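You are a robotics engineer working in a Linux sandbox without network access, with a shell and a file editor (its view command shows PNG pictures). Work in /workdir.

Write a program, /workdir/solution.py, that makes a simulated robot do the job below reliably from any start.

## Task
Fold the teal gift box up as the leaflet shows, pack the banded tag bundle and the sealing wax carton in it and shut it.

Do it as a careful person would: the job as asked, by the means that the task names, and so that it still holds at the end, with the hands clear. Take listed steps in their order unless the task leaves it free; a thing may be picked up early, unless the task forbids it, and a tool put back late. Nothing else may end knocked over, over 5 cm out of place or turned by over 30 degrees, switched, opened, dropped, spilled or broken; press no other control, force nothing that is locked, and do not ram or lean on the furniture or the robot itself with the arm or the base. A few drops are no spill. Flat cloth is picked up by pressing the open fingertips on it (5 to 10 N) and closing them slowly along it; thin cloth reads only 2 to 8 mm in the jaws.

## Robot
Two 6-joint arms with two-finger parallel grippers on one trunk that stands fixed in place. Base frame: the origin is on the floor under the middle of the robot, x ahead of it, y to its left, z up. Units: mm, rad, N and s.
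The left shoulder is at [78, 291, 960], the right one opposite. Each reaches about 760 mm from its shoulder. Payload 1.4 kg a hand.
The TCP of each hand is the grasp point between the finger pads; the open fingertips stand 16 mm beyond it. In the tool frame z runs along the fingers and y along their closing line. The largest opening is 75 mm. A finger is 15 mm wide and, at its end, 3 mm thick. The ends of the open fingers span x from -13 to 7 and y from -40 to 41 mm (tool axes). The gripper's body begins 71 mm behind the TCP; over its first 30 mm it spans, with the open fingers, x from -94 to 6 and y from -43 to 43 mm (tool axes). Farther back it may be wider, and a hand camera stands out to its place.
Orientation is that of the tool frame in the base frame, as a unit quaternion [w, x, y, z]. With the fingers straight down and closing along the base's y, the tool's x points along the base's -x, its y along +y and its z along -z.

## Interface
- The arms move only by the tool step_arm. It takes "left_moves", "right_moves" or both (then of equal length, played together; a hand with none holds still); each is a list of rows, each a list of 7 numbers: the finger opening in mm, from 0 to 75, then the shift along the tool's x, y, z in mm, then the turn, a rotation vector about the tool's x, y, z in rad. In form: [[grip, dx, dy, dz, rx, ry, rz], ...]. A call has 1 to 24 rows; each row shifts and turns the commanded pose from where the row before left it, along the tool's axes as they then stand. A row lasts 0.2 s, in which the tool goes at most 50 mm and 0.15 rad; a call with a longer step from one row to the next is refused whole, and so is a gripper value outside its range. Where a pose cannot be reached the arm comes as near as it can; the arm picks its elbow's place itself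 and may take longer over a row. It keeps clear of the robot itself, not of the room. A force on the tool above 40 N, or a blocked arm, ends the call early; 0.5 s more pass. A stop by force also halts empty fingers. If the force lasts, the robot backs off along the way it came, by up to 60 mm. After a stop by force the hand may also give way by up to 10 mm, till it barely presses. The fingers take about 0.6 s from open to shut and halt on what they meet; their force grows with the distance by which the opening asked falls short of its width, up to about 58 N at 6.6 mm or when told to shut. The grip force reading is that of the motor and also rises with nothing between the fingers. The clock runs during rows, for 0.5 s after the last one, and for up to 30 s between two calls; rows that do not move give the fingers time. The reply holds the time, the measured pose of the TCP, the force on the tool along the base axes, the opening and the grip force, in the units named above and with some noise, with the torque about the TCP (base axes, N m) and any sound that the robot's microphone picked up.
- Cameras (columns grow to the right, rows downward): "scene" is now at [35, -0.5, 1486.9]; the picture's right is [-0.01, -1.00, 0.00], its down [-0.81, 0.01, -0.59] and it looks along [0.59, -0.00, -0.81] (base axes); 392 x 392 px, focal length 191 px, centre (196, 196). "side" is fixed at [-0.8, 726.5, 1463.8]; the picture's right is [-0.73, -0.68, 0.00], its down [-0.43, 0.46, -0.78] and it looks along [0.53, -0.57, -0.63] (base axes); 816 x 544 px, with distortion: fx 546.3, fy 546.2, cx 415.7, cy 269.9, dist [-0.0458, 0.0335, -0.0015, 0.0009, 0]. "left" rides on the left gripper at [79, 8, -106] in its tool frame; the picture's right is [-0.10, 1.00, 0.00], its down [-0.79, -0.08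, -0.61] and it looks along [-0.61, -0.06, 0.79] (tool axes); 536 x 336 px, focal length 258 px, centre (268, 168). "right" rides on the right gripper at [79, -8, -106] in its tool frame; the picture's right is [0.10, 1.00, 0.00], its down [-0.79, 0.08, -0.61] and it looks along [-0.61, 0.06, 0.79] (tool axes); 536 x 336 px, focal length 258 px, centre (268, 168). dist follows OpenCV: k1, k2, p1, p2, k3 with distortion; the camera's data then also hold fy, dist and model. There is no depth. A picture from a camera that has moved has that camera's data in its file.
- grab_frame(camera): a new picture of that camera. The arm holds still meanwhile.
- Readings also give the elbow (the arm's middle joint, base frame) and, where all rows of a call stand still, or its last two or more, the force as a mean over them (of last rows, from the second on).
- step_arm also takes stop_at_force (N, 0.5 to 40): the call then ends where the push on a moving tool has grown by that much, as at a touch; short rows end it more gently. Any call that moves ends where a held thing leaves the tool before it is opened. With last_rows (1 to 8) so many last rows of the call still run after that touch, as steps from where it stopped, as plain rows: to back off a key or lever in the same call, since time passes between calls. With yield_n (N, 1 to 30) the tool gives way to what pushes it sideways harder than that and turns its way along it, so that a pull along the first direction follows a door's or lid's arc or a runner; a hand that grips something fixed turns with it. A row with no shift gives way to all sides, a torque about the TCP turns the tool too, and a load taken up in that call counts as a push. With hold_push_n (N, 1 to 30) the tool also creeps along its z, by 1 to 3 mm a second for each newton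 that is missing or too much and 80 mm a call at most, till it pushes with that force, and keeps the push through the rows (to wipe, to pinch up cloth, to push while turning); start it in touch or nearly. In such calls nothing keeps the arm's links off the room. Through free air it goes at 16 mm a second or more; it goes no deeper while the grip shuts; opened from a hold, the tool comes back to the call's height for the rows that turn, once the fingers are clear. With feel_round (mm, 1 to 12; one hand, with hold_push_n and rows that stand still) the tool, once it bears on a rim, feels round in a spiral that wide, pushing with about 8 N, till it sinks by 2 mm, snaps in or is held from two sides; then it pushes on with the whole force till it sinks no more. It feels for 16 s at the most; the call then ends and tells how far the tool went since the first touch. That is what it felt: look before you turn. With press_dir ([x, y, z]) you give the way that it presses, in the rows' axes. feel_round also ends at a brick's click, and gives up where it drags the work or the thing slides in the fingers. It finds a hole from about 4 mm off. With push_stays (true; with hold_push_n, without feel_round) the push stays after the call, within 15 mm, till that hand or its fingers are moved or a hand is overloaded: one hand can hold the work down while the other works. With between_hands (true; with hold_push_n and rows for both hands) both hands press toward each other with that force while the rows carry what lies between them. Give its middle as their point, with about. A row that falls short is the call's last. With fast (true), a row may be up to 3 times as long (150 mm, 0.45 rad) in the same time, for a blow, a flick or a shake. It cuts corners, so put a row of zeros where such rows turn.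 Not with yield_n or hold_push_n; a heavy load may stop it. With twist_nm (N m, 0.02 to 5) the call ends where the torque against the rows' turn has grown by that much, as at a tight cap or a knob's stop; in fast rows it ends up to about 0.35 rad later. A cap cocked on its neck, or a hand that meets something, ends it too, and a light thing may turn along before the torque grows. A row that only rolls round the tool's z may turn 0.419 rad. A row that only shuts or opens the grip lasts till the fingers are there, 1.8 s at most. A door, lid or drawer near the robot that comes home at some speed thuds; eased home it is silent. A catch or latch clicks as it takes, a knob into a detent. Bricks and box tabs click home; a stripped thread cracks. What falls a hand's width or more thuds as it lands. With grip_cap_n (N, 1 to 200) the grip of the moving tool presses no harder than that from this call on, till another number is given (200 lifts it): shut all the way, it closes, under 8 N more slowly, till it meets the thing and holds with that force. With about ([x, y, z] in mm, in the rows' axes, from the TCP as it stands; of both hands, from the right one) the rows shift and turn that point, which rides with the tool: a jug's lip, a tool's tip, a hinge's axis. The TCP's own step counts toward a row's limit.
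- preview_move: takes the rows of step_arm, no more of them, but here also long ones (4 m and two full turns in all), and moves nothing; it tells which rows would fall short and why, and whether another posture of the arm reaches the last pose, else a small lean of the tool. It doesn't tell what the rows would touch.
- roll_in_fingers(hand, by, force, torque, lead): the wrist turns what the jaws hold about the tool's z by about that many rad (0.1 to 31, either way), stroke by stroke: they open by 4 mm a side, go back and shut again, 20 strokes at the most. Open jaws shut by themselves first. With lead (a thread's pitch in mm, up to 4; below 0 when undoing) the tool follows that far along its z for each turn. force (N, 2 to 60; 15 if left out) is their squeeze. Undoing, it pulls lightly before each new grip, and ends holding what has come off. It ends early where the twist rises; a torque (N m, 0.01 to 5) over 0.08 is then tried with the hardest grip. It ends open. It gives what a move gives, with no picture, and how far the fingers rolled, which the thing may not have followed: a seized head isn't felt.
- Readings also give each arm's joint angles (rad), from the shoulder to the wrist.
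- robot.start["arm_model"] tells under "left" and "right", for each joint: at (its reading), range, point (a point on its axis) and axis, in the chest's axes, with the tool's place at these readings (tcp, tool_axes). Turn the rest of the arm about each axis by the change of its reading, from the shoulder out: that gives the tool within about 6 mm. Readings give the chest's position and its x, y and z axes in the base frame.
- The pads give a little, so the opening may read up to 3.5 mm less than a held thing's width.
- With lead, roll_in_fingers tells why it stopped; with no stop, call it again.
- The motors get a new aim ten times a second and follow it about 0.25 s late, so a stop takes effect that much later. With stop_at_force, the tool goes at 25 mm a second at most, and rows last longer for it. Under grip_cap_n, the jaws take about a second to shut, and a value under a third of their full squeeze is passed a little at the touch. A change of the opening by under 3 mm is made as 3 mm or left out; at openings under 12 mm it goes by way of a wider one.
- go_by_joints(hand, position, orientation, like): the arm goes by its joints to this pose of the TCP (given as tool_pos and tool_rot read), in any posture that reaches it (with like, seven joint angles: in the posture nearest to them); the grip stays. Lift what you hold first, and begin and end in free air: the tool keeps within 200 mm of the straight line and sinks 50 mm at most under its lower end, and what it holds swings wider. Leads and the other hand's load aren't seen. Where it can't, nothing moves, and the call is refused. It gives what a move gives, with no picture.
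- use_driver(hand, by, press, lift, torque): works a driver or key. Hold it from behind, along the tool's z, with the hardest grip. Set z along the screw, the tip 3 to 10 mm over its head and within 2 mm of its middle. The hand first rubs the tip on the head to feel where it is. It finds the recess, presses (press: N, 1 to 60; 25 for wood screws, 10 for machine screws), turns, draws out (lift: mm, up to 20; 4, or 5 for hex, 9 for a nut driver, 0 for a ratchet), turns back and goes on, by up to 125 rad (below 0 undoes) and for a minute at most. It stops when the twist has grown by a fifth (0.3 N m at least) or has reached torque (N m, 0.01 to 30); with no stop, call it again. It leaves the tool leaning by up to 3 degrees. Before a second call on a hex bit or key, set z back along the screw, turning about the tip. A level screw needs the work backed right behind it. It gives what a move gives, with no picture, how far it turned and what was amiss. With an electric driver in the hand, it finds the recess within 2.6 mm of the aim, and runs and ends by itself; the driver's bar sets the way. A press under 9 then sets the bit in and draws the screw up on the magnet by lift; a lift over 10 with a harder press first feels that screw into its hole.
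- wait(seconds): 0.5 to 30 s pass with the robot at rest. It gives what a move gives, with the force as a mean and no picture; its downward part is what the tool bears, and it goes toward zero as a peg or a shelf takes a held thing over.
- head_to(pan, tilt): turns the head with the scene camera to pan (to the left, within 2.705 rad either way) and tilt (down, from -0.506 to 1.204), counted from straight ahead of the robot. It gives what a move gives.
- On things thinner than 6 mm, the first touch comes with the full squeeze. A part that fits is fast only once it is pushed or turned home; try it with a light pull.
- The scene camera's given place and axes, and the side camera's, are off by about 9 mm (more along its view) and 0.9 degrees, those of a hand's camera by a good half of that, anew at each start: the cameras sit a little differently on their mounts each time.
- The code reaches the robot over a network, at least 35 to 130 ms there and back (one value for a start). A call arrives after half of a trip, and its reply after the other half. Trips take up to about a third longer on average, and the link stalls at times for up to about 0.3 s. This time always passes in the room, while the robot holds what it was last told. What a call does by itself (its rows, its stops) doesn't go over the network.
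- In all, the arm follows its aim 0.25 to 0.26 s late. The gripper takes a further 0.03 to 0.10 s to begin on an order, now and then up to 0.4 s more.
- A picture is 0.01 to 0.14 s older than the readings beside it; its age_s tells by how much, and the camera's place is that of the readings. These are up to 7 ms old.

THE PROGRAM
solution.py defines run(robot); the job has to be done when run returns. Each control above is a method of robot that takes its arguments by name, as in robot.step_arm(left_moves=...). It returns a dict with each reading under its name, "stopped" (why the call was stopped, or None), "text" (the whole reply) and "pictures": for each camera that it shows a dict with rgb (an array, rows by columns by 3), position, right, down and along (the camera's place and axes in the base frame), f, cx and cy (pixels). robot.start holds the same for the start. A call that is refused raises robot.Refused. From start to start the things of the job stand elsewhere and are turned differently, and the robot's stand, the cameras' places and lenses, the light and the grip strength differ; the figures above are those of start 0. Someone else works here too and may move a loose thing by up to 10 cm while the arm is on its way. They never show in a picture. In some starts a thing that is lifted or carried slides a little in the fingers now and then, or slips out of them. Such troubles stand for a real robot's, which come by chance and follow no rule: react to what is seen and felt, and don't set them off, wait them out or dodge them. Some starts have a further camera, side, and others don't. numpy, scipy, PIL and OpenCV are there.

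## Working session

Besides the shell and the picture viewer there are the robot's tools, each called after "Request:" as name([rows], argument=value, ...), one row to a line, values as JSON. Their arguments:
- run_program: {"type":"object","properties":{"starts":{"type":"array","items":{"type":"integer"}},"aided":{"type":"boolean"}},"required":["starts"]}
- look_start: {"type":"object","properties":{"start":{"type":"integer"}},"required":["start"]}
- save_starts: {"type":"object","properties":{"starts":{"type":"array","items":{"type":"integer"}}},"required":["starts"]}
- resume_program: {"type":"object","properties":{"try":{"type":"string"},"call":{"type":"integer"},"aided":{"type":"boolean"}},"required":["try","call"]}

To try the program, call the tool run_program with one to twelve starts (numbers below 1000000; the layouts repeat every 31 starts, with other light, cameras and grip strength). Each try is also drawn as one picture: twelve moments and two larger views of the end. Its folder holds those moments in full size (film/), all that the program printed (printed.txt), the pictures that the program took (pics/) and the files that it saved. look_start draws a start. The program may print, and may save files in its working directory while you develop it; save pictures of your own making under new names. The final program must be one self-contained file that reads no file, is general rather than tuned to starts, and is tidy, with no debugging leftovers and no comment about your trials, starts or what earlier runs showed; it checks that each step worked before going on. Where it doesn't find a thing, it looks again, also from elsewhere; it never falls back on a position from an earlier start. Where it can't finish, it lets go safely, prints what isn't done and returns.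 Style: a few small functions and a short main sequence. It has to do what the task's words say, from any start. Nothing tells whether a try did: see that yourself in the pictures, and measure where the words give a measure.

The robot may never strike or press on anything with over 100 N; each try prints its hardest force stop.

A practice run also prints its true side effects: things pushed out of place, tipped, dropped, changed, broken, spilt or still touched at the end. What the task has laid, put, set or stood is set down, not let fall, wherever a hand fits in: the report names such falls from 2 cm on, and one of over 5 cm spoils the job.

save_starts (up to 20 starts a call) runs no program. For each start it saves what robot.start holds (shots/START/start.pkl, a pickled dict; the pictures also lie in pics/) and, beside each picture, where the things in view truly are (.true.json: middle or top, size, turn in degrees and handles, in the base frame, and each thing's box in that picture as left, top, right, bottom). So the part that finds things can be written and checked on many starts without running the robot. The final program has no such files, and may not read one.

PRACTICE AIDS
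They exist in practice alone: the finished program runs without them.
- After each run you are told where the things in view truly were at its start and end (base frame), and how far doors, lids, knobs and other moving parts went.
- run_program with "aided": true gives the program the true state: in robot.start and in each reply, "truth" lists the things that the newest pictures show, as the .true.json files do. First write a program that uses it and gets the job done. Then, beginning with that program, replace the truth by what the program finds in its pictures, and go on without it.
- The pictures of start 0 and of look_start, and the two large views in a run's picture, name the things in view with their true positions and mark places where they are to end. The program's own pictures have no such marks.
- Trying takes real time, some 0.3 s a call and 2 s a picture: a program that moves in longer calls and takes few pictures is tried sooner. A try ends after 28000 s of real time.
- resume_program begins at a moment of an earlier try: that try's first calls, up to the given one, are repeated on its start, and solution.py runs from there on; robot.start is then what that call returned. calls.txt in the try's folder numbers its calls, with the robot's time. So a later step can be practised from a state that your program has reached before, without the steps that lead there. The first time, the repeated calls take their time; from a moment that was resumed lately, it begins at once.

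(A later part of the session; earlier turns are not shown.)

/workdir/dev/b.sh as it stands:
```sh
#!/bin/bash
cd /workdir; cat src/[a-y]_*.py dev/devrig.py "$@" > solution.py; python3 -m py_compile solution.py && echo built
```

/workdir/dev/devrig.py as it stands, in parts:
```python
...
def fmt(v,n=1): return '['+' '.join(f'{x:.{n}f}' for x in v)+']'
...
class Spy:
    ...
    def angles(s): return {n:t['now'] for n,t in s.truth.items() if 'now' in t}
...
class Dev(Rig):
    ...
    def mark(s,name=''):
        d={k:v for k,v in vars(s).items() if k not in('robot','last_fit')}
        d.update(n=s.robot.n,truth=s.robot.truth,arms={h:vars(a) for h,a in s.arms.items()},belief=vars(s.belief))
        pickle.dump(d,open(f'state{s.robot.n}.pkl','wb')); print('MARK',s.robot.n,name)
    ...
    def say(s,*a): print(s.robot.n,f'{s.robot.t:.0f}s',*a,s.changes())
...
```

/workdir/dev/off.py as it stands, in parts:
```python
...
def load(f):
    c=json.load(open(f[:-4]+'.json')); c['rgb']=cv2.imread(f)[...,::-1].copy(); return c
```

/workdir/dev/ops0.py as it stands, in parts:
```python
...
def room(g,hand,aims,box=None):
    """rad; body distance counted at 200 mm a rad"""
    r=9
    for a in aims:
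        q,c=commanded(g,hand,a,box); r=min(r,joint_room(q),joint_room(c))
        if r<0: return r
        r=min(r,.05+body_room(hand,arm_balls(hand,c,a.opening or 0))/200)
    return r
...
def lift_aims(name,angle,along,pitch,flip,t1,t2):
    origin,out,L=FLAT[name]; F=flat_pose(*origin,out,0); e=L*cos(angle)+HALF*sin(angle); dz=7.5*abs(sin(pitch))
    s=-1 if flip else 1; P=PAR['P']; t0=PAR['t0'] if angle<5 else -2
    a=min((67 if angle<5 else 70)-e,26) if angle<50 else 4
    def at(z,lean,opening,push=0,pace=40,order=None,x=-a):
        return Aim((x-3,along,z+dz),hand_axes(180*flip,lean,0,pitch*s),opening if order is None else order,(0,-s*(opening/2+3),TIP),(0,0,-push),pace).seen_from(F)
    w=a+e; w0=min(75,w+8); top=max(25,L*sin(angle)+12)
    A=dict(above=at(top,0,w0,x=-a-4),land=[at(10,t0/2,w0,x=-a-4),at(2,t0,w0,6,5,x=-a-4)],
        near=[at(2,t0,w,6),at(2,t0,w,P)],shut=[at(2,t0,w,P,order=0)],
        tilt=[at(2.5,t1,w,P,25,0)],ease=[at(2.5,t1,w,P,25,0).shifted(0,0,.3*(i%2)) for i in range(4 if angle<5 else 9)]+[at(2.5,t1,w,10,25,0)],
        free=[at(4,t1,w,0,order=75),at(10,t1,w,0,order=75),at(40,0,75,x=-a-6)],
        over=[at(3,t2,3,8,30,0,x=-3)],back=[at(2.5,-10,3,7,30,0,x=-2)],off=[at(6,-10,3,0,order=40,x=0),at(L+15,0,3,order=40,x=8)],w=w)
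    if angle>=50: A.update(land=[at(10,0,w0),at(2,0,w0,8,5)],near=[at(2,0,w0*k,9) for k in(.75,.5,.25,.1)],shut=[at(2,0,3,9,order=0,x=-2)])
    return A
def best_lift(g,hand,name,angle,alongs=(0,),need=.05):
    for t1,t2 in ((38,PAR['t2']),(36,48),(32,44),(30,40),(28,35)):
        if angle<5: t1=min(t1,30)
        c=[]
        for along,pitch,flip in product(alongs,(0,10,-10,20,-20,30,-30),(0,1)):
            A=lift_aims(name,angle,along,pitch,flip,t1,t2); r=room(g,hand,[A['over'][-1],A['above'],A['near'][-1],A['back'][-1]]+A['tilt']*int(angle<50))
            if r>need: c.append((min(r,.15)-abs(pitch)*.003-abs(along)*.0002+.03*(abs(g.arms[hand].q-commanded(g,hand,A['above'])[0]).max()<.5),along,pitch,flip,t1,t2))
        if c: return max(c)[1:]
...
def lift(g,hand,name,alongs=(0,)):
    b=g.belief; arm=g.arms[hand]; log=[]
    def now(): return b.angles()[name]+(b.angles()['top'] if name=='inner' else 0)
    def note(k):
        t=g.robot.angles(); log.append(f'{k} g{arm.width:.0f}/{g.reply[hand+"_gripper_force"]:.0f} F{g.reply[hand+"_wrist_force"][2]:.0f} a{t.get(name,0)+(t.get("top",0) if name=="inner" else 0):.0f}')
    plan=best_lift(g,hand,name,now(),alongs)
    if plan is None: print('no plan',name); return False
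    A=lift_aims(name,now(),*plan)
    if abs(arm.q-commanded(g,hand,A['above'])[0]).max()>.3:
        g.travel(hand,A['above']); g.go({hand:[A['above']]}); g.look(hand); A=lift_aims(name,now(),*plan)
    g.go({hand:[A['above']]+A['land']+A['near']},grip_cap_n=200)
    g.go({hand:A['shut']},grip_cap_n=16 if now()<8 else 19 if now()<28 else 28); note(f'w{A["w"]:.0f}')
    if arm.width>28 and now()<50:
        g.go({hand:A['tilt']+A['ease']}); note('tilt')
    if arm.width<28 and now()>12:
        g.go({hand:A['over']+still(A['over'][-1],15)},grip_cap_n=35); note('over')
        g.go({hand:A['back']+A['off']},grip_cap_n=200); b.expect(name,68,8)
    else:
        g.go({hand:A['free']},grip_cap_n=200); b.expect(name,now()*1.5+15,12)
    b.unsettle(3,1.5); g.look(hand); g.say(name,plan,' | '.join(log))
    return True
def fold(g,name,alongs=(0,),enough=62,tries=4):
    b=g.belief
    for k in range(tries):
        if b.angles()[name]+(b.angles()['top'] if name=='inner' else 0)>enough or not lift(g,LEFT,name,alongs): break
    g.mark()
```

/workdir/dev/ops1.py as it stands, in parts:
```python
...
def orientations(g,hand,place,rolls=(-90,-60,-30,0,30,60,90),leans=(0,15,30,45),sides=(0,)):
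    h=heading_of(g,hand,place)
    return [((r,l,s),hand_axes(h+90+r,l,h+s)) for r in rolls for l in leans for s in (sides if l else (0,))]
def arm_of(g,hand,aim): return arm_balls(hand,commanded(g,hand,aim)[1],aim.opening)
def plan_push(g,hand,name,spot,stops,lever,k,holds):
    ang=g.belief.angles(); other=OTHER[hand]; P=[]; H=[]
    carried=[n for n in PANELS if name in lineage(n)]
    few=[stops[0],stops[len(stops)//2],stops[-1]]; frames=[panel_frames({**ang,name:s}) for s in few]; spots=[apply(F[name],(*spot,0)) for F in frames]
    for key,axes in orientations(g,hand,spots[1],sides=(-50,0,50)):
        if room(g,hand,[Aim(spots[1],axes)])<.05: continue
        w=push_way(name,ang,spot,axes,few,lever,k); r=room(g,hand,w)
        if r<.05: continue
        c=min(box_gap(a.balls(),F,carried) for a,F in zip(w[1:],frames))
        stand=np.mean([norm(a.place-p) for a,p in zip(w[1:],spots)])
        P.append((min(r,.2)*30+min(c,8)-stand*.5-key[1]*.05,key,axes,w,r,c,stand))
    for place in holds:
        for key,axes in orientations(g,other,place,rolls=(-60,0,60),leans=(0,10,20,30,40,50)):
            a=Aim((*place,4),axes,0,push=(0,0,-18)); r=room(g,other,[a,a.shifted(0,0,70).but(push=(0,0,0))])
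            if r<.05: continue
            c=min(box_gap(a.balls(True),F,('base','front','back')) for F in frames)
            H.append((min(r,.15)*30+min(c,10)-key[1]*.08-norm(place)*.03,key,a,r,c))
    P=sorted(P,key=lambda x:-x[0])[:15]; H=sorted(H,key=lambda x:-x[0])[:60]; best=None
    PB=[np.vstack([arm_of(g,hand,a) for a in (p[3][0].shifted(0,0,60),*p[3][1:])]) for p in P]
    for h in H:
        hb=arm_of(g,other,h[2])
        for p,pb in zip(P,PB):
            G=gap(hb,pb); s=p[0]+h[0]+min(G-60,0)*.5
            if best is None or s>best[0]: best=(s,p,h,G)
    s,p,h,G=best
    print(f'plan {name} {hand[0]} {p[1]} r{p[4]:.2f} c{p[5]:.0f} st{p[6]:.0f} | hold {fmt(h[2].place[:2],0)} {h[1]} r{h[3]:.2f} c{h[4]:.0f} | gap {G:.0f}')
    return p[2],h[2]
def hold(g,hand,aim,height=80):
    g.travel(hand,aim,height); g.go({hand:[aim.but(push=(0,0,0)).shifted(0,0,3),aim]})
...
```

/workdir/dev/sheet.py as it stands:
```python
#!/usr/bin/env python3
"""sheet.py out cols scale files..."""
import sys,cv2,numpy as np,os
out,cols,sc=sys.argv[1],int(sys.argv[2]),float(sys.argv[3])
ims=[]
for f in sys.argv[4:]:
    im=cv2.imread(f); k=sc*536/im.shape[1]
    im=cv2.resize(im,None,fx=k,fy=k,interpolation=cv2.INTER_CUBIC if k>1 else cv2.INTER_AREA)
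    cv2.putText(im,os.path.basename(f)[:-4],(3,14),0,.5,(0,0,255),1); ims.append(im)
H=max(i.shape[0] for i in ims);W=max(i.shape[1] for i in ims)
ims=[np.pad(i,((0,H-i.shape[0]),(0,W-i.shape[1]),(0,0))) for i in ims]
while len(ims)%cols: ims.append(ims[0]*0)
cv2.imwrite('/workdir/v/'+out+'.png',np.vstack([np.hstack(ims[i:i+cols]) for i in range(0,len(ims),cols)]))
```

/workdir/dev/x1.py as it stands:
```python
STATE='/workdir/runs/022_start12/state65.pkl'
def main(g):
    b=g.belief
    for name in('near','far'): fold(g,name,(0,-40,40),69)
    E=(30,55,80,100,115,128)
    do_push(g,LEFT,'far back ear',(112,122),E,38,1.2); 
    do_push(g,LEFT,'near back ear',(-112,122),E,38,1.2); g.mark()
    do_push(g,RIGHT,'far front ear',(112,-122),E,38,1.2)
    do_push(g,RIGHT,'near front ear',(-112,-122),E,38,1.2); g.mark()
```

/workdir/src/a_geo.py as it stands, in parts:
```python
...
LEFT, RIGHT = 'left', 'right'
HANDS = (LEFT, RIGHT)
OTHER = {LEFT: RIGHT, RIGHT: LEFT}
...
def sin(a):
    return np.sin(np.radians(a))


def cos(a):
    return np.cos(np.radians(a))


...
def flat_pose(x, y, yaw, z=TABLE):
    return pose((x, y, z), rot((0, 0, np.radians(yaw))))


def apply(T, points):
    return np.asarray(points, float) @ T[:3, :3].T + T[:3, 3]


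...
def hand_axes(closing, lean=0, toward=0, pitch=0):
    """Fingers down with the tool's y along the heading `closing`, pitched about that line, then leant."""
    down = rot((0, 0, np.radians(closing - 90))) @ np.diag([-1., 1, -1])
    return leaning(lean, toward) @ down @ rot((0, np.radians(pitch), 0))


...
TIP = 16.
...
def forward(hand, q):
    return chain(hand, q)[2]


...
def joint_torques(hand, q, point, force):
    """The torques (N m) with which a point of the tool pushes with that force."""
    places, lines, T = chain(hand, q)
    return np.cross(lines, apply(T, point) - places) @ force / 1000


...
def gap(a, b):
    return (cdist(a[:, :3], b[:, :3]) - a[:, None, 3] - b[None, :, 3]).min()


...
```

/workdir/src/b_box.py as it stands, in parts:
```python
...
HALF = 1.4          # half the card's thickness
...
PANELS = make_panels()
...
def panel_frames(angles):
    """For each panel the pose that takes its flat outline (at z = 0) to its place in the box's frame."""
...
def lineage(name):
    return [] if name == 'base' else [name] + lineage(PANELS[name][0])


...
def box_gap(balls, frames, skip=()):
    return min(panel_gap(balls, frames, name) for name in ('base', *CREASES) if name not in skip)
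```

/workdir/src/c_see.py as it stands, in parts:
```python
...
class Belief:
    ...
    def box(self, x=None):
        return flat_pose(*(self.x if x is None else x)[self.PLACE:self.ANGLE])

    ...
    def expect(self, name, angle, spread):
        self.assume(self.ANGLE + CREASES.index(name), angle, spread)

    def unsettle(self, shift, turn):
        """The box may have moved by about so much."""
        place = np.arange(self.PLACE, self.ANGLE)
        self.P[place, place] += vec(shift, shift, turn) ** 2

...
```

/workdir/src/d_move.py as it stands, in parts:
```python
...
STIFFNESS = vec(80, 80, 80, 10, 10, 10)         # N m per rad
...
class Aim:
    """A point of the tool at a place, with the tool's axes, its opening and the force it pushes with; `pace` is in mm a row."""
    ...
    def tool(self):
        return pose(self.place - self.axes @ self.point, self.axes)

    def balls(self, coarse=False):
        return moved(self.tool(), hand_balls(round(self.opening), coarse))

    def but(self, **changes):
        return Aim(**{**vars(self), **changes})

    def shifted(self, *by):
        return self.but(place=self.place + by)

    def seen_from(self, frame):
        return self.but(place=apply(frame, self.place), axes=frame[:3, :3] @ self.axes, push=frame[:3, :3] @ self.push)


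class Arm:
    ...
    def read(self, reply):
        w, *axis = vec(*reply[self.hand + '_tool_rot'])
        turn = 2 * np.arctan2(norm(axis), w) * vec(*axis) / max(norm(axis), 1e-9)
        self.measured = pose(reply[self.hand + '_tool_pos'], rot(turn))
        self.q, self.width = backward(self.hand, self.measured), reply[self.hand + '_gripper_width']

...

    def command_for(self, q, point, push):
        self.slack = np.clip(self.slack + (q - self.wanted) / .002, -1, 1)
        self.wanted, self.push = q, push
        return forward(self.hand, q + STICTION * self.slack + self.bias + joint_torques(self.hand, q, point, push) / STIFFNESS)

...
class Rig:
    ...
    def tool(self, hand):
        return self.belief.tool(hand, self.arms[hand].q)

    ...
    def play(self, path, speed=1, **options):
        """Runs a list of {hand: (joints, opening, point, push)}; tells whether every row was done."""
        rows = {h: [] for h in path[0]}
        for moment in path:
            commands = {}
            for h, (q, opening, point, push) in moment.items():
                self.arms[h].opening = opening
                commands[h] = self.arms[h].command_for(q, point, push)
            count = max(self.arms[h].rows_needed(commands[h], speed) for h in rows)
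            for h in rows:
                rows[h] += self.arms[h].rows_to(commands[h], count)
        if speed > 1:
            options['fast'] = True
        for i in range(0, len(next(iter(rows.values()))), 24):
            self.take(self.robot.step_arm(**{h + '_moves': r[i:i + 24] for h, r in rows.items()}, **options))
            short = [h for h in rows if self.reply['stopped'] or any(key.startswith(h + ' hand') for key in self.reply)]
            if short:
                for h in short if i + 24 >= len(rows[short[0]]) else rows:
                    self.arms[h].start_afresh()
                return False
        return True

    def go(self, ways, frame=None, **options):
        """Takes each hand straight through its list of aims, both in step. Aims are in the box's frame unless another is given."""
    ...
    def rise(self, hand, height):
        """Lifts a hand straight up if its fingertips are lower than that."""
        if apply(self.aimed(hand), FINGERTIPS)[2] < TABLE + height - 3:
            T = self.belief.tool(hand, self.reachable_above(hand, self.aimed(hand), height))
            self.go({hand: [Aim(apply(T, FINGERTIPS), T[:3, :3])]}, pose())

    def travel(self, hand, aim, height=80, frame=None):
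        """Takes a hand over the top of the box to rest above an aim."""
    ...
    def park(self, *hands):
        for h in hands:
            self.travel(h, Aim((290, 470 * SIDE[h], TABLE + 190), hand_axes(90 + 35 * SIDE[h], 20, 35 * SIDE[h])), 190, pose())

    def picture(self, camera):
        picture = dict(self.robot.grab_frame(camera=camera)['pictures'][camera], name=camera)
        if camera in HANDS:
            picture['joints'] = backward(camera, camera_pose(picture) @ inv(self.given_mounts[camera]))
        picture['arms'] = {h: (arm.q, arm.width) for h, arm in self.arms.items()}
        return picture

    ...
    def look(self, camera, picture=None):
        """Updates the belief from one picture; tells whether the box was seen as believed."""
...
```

View /workdir/v/out.png

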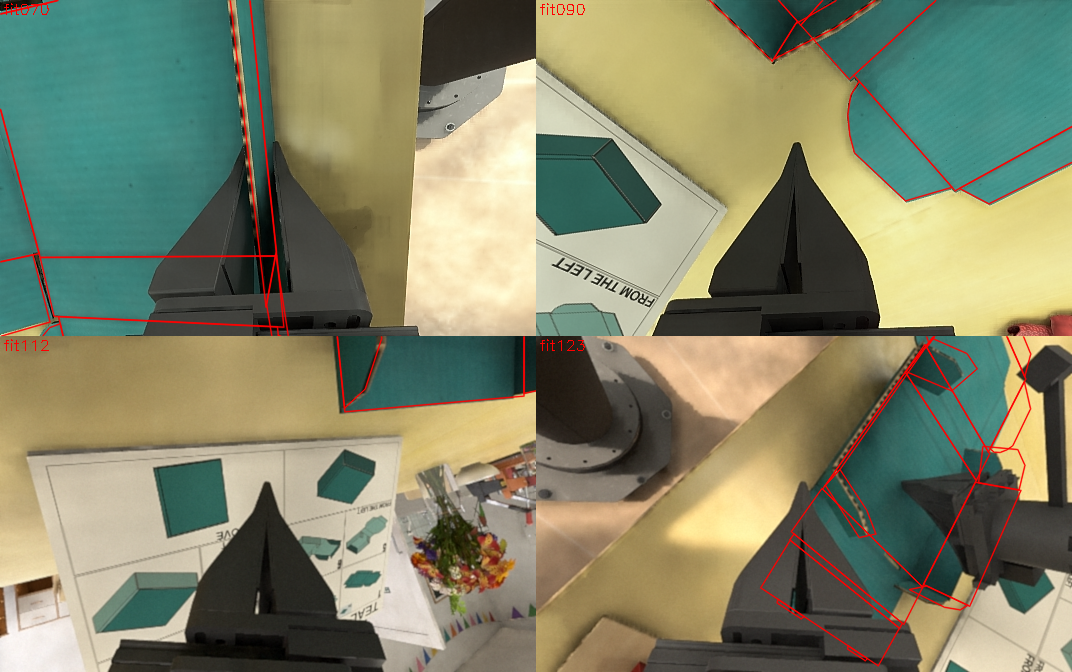

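```bash
cd /workdir; python3 - <<'E'
import pickle
for run,ns in(('023_start12',(66,67,68,69,71,72,82,83,85)),('022_start43',(50,51,52,53)),('022_start12',(18,19,20,21,23,24))):
  L=pickle.load(open(f'runs/{run}/log.pkl','rb')); print(run)
  for n,name,r in L:
    if name=='step_arm' and n in ns:
        h='right' if n>80 else 'left'
        print(n,r['time'],r[h+'_tool_pos'],r[h+'_wrist_force'],r[h+'_wrist_torque'],r[h+'_gripper_width'],r[h+'_joint angles'],r['stopped'])
E
```

```text
023_start12
66 150.3 [317.5, 202.3, 775.3] [-6.1, 0.2, 29.6] [2.22, 0.03, 0.38] 9.6 [-0.07, 0.445, 0.0, 2.436, 0.293, 1.093, 1.628] None
67 151.1 [318.2, 202.0, 776.5] [-3.2, 1.8, 28.5] [2.3, 0.04, 0.33] 9.6 [-0.07, 0.436, 0.0, 2.445, 0.279, 1.093, 1.628] None
68 156.3 [345.8, 205.6, 766.0] [3.2, -0.2, 13.3] [1.0, -0.05, -0.39] 2.4 [-0.079, 1.065, 0.0, 1.566, 1.344, 1.082, 1.656] None
69 159.2 [318.0, 204.1, 778.3] [0.2, 0.4, 3.1] [0.39, 0.12, -0.03] 27.6 [-0.08, 0.37, 0.0, 2.58, 0.066, 1.087, 1.644] stopped in row 12 (left hand): the force on the tool passed its limit at 41 N (the readings are from after the stop); the commanded pose is now the measured one
71 160.8 [317.6, 204.0, 844.6] [0.7, 0.3, -2.6] [0.05, -0.04, -0.02] 40.0 [-0.08, 0.091, 0.0, 2.513, 0.414, 1.086, 1.642] None
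72 163.1 [520.7, 204.3, 846.9] [-6.3, 1.1, -0.7] [-0.03, -0.01, -0.03] 75.2 [0.106, 0.803, 0.0, 1.237, 1.098, 1.548, 1.848] None
82 189.6 [405.0, 190.3, 841.2] [-4.5, -7.0, -0.2] [0.05, 0.05, -0.02] 0.0 [1.026, 1.058, 0.0, 0.867, 0.695, 1.599, -0.977] None
83 192.1 [409.9, 182.6, 767.7] [0.3, 0.6, 1.6] [0.09, -0.09, -0.02] 0.0 [1.016, 1.133, 0.0, 1.021, 0.464, 1.609, -0.986] stopped in row 7 (right hand): the arm was blocked (hand on something outside); the commanded pose is now the measured one
85 193.5 [409.8, 182.5, 767.8] [0.5, 0.3, -0.2] [0.06, -0.05, -0.02] 0.0 [1.016, 1.133, 0.0, 1.021, 0.466, 1.609, -0.986] None
022_start43
50 113.1 [384.1, 440.7, 764.1] [2.6, -1.4, 26.4] [-0.69, 0.0, -0.03] 27.1 [-0.415, 0.742, 0.0, 1.71, 0.707, 1.513, -0.176] None
51 116.2 [386.7, 430.6, 770.1] [2.3, 0.3, 3.0] [0.06, 0.1, 0.06] 2.4 [-0.138, 0.761, 0.0, 1.766, 0.648, 2.135, 0.113] None
52 120.2 [388.3, 421.8, 761.9] [-1.6, 2.4, 10.4] [-0.79, 0.03, 0.06] 2.6 [0.019, 1.011, 0.0, 1.588, 0.866, 2.553, 0.428] None
53 123.2 [382.3, 442.3, 769.2] [-1.3, -1.4, 2.3] [-0.1, 0.01, 0.09] 23.1 [-0.452, 0.759, 0.0, 1.663, 0.775, 1.431, -0.232] stopped in row 13 (left hand): the force on the tool passed its limit at 40 N (the readings are from after the stop); the commanded pose is now the measured one
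022_start12
18 23.8 [533.7, 238.9, 762.7] [-3.4, -0.4, 25.9] [0.05, -0.64, 0.12] 66.4 [0.042, 1.018, 0.0, 1.18, 0.993, 1.581, 1.787] None
19 29.4 [535.6, 239.0, 762.6] [-2.5, -0.9, 24.1] [-0.07, 0.65, -0.1] 61.2 [0.042, 1.019, 0.0, 1.178, 0.988, 1.581, 1.787] None
20 31.4 [528.1, 232.6, 783.6] [-0.1, 0.5, 0.9] [-0.07, -0.08, 0.01] 55.6 [0.084, 0.627, 0.0, 1.958, 0.099, 1.66, 1.817] stopped in row 8 (left hand): the force on the tool passed its limit at 40 N (the readings are from after the stop); the commanded pose is now the measured one
21 33.5 [523.1, 237.2, 800.4] [-9.2, -0.2, 1.2] [0.0, -0.03, 0.02] 74.8 [0.051, 0.904, 0.0, 1.237, 1.044, 1.59, 1.801] None
23 36.7 [527.4, 202.4, 763.7] [-3.5, 1.0, 29.7] [-0.14, -0.7, 0.13] 66.0 [0.126, 1.007, 0.0, 1.194, 0.997, 1.593, 1.871] None
24 42.8 [543.8, 198.8, 770.7] [1.3, 1.0, 1.9] [-0.05, -0.02, -0.03] 0.0 [0.124, 1.009, 0.0, 1.166, 0.965, 1.58, 1.869] stopped in row 1 (left hand): the arm was blocked (hand on something outside); the commanded pose is now the measured one
```

```bash
cd /workdir
python3 - <<'E'
s=open('src/d_move.py').read()
s=s.replace('''    def command_for(self, q, point, push):
''','''    def bearable(self, q, point, push):
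        """As much of a push as the arm can keep up between calls without counting as blocked."""
        lead = forward(self.hand, q + joint_torques(self.hand, q, point, push) / STIFFNESS) - forward(self.hand, q)
        return push * min(1, 82 / max(norm(lead[:3, 3]), 1))

    def command_for(self, q, point, push):
''')
s=s.replace('''        rows = {h: [] for h in path[0]}
''','''        rows = {h: [] for h in path[0]}
        path = path[:-1] + [{h: (q, opening, point, self.arms[h].bearable(q, point, push)) for h, (q, opening, point, push) in path[-1].items()}]
''')
open('src/d_move.py','w').write(s)
s=open('dev/ops0.py').read()
s=s.replace("P,25,0)","P,19,0)").replace("10,25,0)","10,19,0)").replace("8,30,0,x=-3","8,22,0,x=-3").replace("7,30,0,x=-2","6,22,0,x=-2")
s=s.replace("g.go({hand:A['back']+A['off']},grip_cap_n=200); b.expect(name,68,8)","g.go({hand:A['back']+A['off']},grip_cap_n=200) or g.go({hand:A['off']}); b.expect(name,68,8)")
s=s.replace("g.go({hand:A['free']},grip_cap_n=200);","g.go({hand:A['free']},grip_cap_n=200) or g.go({hand:A['free'][1:]});")
s=s.replace("            if r>need: c.append(","            if r>need and clear(g,A['tilt']+A['near'][-1:],[n for n in PANELS if name in lineage(n) or n in lineage(name)+['base']])>4: c.append(")
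s=s.replace("def best_lift(","def clear(g,aims,skip=(),angles={}):\n    F=panel_frames({**g.belief.angles(),**angles}); return min(box_gap(a.but(opening=a.opening or 60*bool(a.point[1])).balls(True),F,skip) for a in aims)\ndef best_lift(")
open('dev/ops0.py','w').write(s)
s=open('dev/ops1.py').read()
s=s.replace("push=(0,0,-18)","push=(0,0,-13)")
s+='''
def best_hold(g,hand,places,busy,press=15,frames=None):
    best=(-1e9,None); frames=frames or [panel_frames(g.belief.angles())]
    for place in places:
        for key,axes in orientations(g,hand,place,rolls=(-60,0,60),leans=(0,15,30,45),sides=(-50,0,50)):
            a=Aim((*place,4),axes,0,push=(0,0,-press)); r=room(g,hand,[a,a.shifted(0,0,70).but(push=(0,0,0))])
            if r<.05: continue
            c=min(box_gap(a.balls(True),F,('base','back')) for F in frames); G=gap(arm_of(g,hand,a),busy)
            s=min(r,.15)*30+min(c,10)-key[1]*.08-norm(place)*.03+min(G-60,0)*.5
            if s>best[0]: best=(s,a,f'hold {place} {key} r{r:.2f} c{c:.0f} G{G:.0f}')
    print(best[2]); return best[1]
def reach_to(g,hand,aim,most=15,tol=3,tag=None,axes=(1,1,1)):
    for _ in range(3):
        miss=(aim.place-apply(inv(g.belief.box())@g.tool(hand),aim.point))*axes
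        if norm(miss)<tol: break
        push=aim.push+.3*miss; aim=aim.but(push=push*min(1,most/norm(push)))
        g.go({hand:[aim]},tag=tag and f'{tag} ff{fmt(aim.push)}')
    return aim
def roll_aims(along,pitch,flip):
    F=flat_pose(along,0,90,0); s=-1 if flip else 1; dz=7.5*abs(sin(pitch))
    def at(v,z,lean,w,finger,push=(0,0),pace=15,order=None):
        return Aim((v,0,z),hand_axes(180*flip,lean,0,pitch*s),w if order is None else order,(0,s*finger*(w/2+(3 if finger>0 and not w else 0)),TIP),(push[0],0,push[1]),pace).seen_from(F)
    def arc(a,r=40,k=RP['k']): return at(-86.6-r*cos(a)-HALF*sin(a),HALF+r*sin(a)-HALF*cos(a),45,0,1,(k*a/r*sin(a),k*a/r*cos(a)))
    f=RP['k']*90/40
    return dict(above=at(-212,30,45,0,1,pace=40),land=[at(-212,12+dz,45,0,1),at(-207,4.3+dz*.7,45,0,1,(0,-2),5)],
        under=[at(-180,5+dz*.7,45,0,1,(1,-1),8),at(-160,16,45,0,1,(1,1))],up=[at(-135,27,45,0,1,(2,2))]+[arc(a) for a in(45,60,75,90)],
        open=[at(-88,42+36*k,48,48*k,1,(f*(1-.5*k),0),8) for k in(.2,.4,.6,.8,1)],
        lean=[at(-62,78,50,48,1,(f*.7,-2),8)],
        level=[at(-90,30,32,46,-1,(f*.5,-4),8)],down=[at(-89,22,18,33,-1,(f*.3,-5),8)],shut=[at(-88,18,8,20,-1,(1,-5),8),at(-88,16,0,9,-1,(0,-5),8,0)],
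        off=[at(-103,20,0,40,-1),at(-103,75,0,40,-1,pace=30)])
RP=dict(k=3.2)
def roll(g,hand=RIGHT):
    b=g.belief; other=OTHER[hand]; c=[]
    for along,pitch,flip in product((0,-15,15),range(-40,41,10),(0,1)):
        A=roll_aims(along,pitch,flip); r=room(g,hand,[A['above'],A['land'][-1],A['up'][-1],A['lean'][-1],A['shut'][-1],A['off'][-1]])
        if r>.05:
            cl=clear(g,[A['level'][-1],A['shut'][-1]],('base','front','top','inner'),{'near front ear':90,'far front ear':90,'near':80,'far':80})
            c.append((min(r,.15)-abs(pitch)*.003+min(cl,8)*.02,along,pitch,flip,r,cl))
    print('roll',max(c)[1:]); A=roll_aims(*max(c)[1:4])
    busy=np.vstack([arm_of(g,hand,A[k][-1]) for k in('up','lean','level','shut')])
    h=best_hold(g,other,[(u,v) for u in(-30,0,30) for v in(0,20,40)],busy,16)
    g.rise(other,80); g.travel(hand,A['above']); hold(g,other,h); g.go({hand:[A['above']]}); b.unsettle(2,1); g.look(hand); g.picture('scene')
    for k in('land','under','up'): g.go({hand:A[k]},tag=k)
    reach_to(g,hand,A['up'][-1],tag='up'); g.mark(); g.picture(other)
    for k in('open','lean','level','down','shut'): g.go({hand:A[k]},tag=k); g.picture(other if k!='level' else hand)
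    g.go({hand:A['off']},tag='off'); g.rise(other,80); g.park(*HANDS); g.look('scene'); g.say()
'''
open('dev/ops1.py','w').write(s)
open('dev/x1.py','w').write('''STATE='/workdir/runs/023_start12/state123.pkl'
def main(g):
    b=g.belief
    g.park(RIGHT); g.rise(LEFT,80)
    fold(g,'inner',(0,-25,25),12,3)
    roll(g); g.mark()
''')
E
dev/b.sh dev/ops0.py dev/ops1.py dev/x1.py; time python3 dev/fake.py 12 | cut -c1-150
```

```text
built
130 12s inner (0, 0, 1, 30, 52) w67 g0/0 F0 a-0 
MARK 130 
roll (-15, -20, 0, np.float64(0.1566348437641708), np.float64(17.976154383224614))
hold (-30, 20) (60, 15, -50) r0.51 c24 G63
   GAP 16
137 21s land r e[-6 -3 -12] g0 
138 23s under r e[4 8 14] g0 
139 25s up r e[-9 31 21] g0 
140 26s up ff[2.8 -2.1 -6.3] r e[-3 -34 -44] g0 
141 27s up ff[3.7 7.9 7.0] r e[26 39 68] g0 
142 29s up ff[-4.0 -3.6 -13.4] r e[-50 -37 -66] g0 
MARK 142 
144 31s open r e[-7 10 12] g48 
146 33s lean r e[-12 14 -3] g48 
148 35s level r e[-16 8 -14] g46 
150 37s down r e[-18 -0 -22] g33 
152 40s shut r e[-15 -11 -25] g0 
154 41s off r e[0 1 7] g40 
158 48s 
MARK 158 
real 2
real	0m2.911s
user	0m2.810s
sys	0m0.125s
```

```bash
cd /workdir; python3 - <<'E'
s=open('dev/ops1.py').read()
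s=s.replace("g.rise(other,80); g.travel(hand,A['above']); hold(g,other,h); g.go({hand:[A['above']]})","hold(g,other,h); g.travel(hand,A['above']); g.go({hand:[A['above']]})")
open('dev/ops1.py','w').write(s)
E
dev/b.sh dev/ops0.py dev/ops1.py dev/x1.py; python3 dev/fake.py 12 | cut -c1-150 | head -8
```

```text
built
130 12s inner (0, 0, 1, 30, 52) w67 g0/0 F0 a-0 
MARK 130 
roll (-15, -20, 0, np.float64(0.1566348437641708), np.float64(17.976154383224614))
hold (-30, 20) (60, 15, -50) r0.51 c24 G63
137 22s land r e[-6 -3 -12] g0 
138 23s under r e[4 8 14] g0 
139 25s up r e[-9 31 21] g0 
140 26s up ff[2.8 -2.1 -6.3] r e[-3 -34 -44] g0 
```

Request:
resume_program(try="023_start12", call=123, aided=true)

```text
start 12: the program ran to its end; ended at 347 s after 50 calls; force stops 1, the hardest at 41 N; side effects: none; picture: runs/024_start12/film.png
truly, at the start (base frame, mm): teal gift box middle [427.0, 179.0, 751.0], turned 8.0 degrees; banded tag bundle middle [447.0, -126.0, 764.0], turned 102.0 degrees; teal gift box inside top [426.0, 181.0, 753.0], turned 8.0 degrees; sealing wax carton middle [348.0, -142.0, 764.0], turned 95.0 degrees; teal gift box left side middle [308.0, 161.0, 751.0], turned to 0.0 degrees (shut 90.0, open 0.0); teal gift box left front ear middle [325.0, 50.0, 751.0], turned to -0.0 degrees (shut 90.0, open 0.0); teal gift box left back ear middle [292.0, 272.0, 751.0], turned to 0.0 degrees (shut 90.0, open 0.0); teal gift box front wall middle [443.0, 68.0, 751.0], turned to -0.0 degrees (shut 90.0, open 0.0); teal gift box back wall middle [410.0, 290.0, 751.0], turned to 0.0 degrees (shut 90.0, open 0.0); teal gift box wall top middle [447.0, 39.0, 751.0], turned to -0.0 degrees (shut 90.0, open 0.0); teal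 gift box inner wall middle [452.0, 11.0, 751.0], turned to 0.0 degrees (shut 90.0, open 0.0); teal gift box left lid wing middle [286.0, 383.0, 751.0], turned to 0.0 degrees (shut 90.0, open 0.0); teal gift box right side middle [545.0, 196.0, 751.0], turned to 0.0 degrees (shut 90.0, open 0.0); teal gift box lid middle [395.0, 396.0, 751.0], turned to 0.0 degrees (shut 90.0, open 0.0); teal gift box right front ear middle [561.0, 85.0, 751.0], turned to -0.0 degrees (shut 90.0, open 0.0); teal gift box right back ear middle [529.0, 307.0, 751.0], turned to 0.0 degrees (shut 90.0, open 0.0)
truly, at the end (base frame, mm): teal gift box middle [411.0, 257.0, 752.0], turned 11.0 degrees; banded tag bundle middle [447.0, -126.0, 764.0], turned 102.0 degrees; teal gift box inside top [411.0, 259.0, 753.0], turned 11.0 degrees; sealing wax carton middle [348.0, -142.0, 764.0], turned 95.0 degrees; teal gift box left lid wing middle [261.0, 454.0, 752.0], turned to 0.1 degrees (shut 90.0, open 0.0); teal gift box left back ear middle [313.0, 332.0, 787.0], turned to 72.3 degrees (shut 90.0, open 0.0); teal gift box lid middle [369.0, 473.0, 751.0], turned to -0.0 degrees (shut 90.0, open 0.0); teal gift box lid flap middle [349.0, 573.0, 752.0], turned to 0.0 degrees (shut 90.0, open 0.0); teal gift box back wall middle [389.0, 368.0, 752.0], turned to 0.0 degrees (shut 90.0, open 0.0); teal gift box right back ear middle [476.0, 363.0, 788.0], turned to 73.9 degrees (shut 90.0, open 0.0); teal gift box right lid wing middle [475.0, 497.0, 752.0], turned to 0.7 degrees (shut 90.0, open 0.0); teal gift box left side middle [307.0, 237.0, 774.0], turned to 61.5 degrees (shut 90.0, open 0.0); teal gift box right side middle [517.0, 278.0, 773.0], turned to 58.3 degrees (shut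 90.0, open 0.0); teal gift box left front ear middle [349.0, 160.0, 788.0], turned to 89.6 degrees (shut 90.0, open 0.0); teal gift box inner wall middle [431.0, 157.0, 830.0], turned to 4.5 degrees (shut 90.0, open 0.0); teal gift box wall top middle [432.0, 153.0, 802.0], turned to 29.6 degrees (shut 90.0, open 0.0)
truly, parts that move: teal gift box left side turns from 90 (shut) to 0 (open) degrees: 0 at the start, 0 to 137.7 on the way, 61.5 at the end; teal gift box left front ear turns from 90 (shut) to 0 (open) degrees: -0 at the start, -4.5 to 156.6 on the way, 89.6 at the end; teal gift box left back ear turns from 90 (shut) to 0 (open) degrees: 0 at the start, -14.5 to 134.6 on the way, 72.3 at the end; teal gift box front wall turns from 90 (shut) to 0 (open) degrees: -0 at the start, -0.2 to 119.6 on the way, 74.8 at the end; teal gift box back wall turns from 90 (shut) to 0 (open) degrees: 0 at the start, 0 to 3.2 on the way, 0 at the end; teal gift box wall top turns from 90 (shut) to 0 (open) degrees: -0 at the start, -0.1 to 41 on the way, 29.6 at the end; teal gift box inner wall turns from 90 (shut) to 0 (open) degrees: 0 at the start, -0.1 to 17.4 on the way, 4.5 at the end; teal gift box left lid wing turns from 90 (shut) to 0 (open) degrees: 0 at the start, 0 to 0.1 on the way, 0.1 at the end
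133 279s inner (0, 0, 1, 30, 52) w67 g65/14 F23 a0 | tilt g17/0 F4 a1 ffe=62 box[414 195 8]
138 294s inner (0, 0, 1, 30, 52) w67 g66/10 F23 a0 | tilt g35/0 F4 a5 top=4 far=71 ffe=55 box[413 210 7]
143 308s inner (0, 0, 1, 30, 52) w67 g66/12 F22 a5 | tilt g44/9 F7 a39 top=8 inner=2 box[411 220 7]
MARK 143 
roll (0, -30, 0, np.float64(0.15810072862721003), np.float64(21.636610445153735))
hold (0, 40) (0, 15, -50) r0.47 c35 G61
  149 look r 1/121 BAD d[0.0 0.0 0.0]
151 319s land r e[-12 -15 -9] g0 
152 321s under r e[-10 -26 -16] g0 
153 323s up r e[-4 13 16] g0 nfe=85 front=79 top=14 inner=5 far=66 ffe=85 box[413 244 12]
154 324s up ff[1.3 3.2 -4.7] r e[-3 1 3] g0 nfe=80 front=68 top=11 ffe=79
155 325s up ff[2.1 2.8 -5.5] r e[-7 -17 -26] g0 nfe=68 front=44 ffe=65
156 326s up ff[4.1 8.0 2.4] r e[4 11 5] g0 nfe=83 front=75 ffe=82
MARK 156 
158 328s open r e[-12 4 -2] g48 top=13
160 330s lean r e[-13 -2 -12] g48 nfe=93 front=90 ffe=93
162 333s level r e[-13 6 2] g48 near=66 nfe=142 front=106 top=26 inner=10 far=64 ffe=137
164 335s down r e[-11 18 18] g33 near=60 nfe=152 front=111 top=40 far=60 ffe=151
166 338s shut r e[-6 37 32] g0 near=50 nfe=157 front=120 inner=4 far=49 ffe=157
168 339s off r e[-6 -6 -4] g40 near=60 nfe=97 front=88 top=30 far=57 ffe=98
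173 347s nfe=90 front=75 ffe=89 box[411 257 11]
MARK 173 
real 456
```

```bash
cd /workdir; ls runs/024_start12/pics | grep png | tail -16; tail -45 runs/024_start12/calls.txt | tr '\n' ';'
```

```text
154_right.png
159_left.png
165_left.png
171_left.png
177_left.png
183_right.png
184_scene.png
191_left.png
193_left.png
195_left.png
197_right.png
200_left.png
202_left.png
208_scene.png
129 267.5 s step_arm;130 273.1 s step_arm;131 276.7 s step_arm;132 278.9 s step_arm;133 279.0 s grab_frame;134 281.6 s step_arm;135 287.2 s step_arm;136 291.5 s step_arm;137 293.7 s step_arm;138 293.8 s grab_frame;139 296.5 s step_arm;140 302.0 s step_arm;141 305.6 s step_arm;142 307.9 s step_arm;143 308.0 s grab_frame;144 309.9 s step_arm;145 311.7 s step_arm;146 313.3 s step_arm;147 316.3 s step_arm;148 317.3 s step_arm;149 317.4 s grab_frame;150 317.8 s grab_frame;151 319.2 s step_arm;152 321.0 s step_arm;153 323.0 s step_arm;154 324.0 s step_arm;155 324.9 s step_arm;156 326.3 s step_arm;157 326.4 s grab_frame;158 328.2 s step_arm;159 328.3 s grab_frame;160 330.0 s step_arm;161 330.1 s grab_frame;162 332.7 s step_arm;163 332.8 s grab_frame;164 335.0 s step_arm;165 335.2 s grab_frame;166 338.0 s step_arm;167 338.1 s grab_frame;168 339.3 s step_arm;169 340.6 s step_arm;170 342.6 s step_arm;171 343.3 s step_arm;172 346.8 s step_arm;173 347.1 s grab_frame;
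```

```bash
cd /workdir; R=runs/024_start12; dev/sheet.py out 3 0.9 $R/fit149.png $R/pics/191_left.png $R/pics/193_left.png $R/pics/195_left.png $R/pics/197_right.png $R/pics/200_left.png $R/pics/202_left.png $R/fit143.png $R/fit173.png
```

```text
(no output)
```

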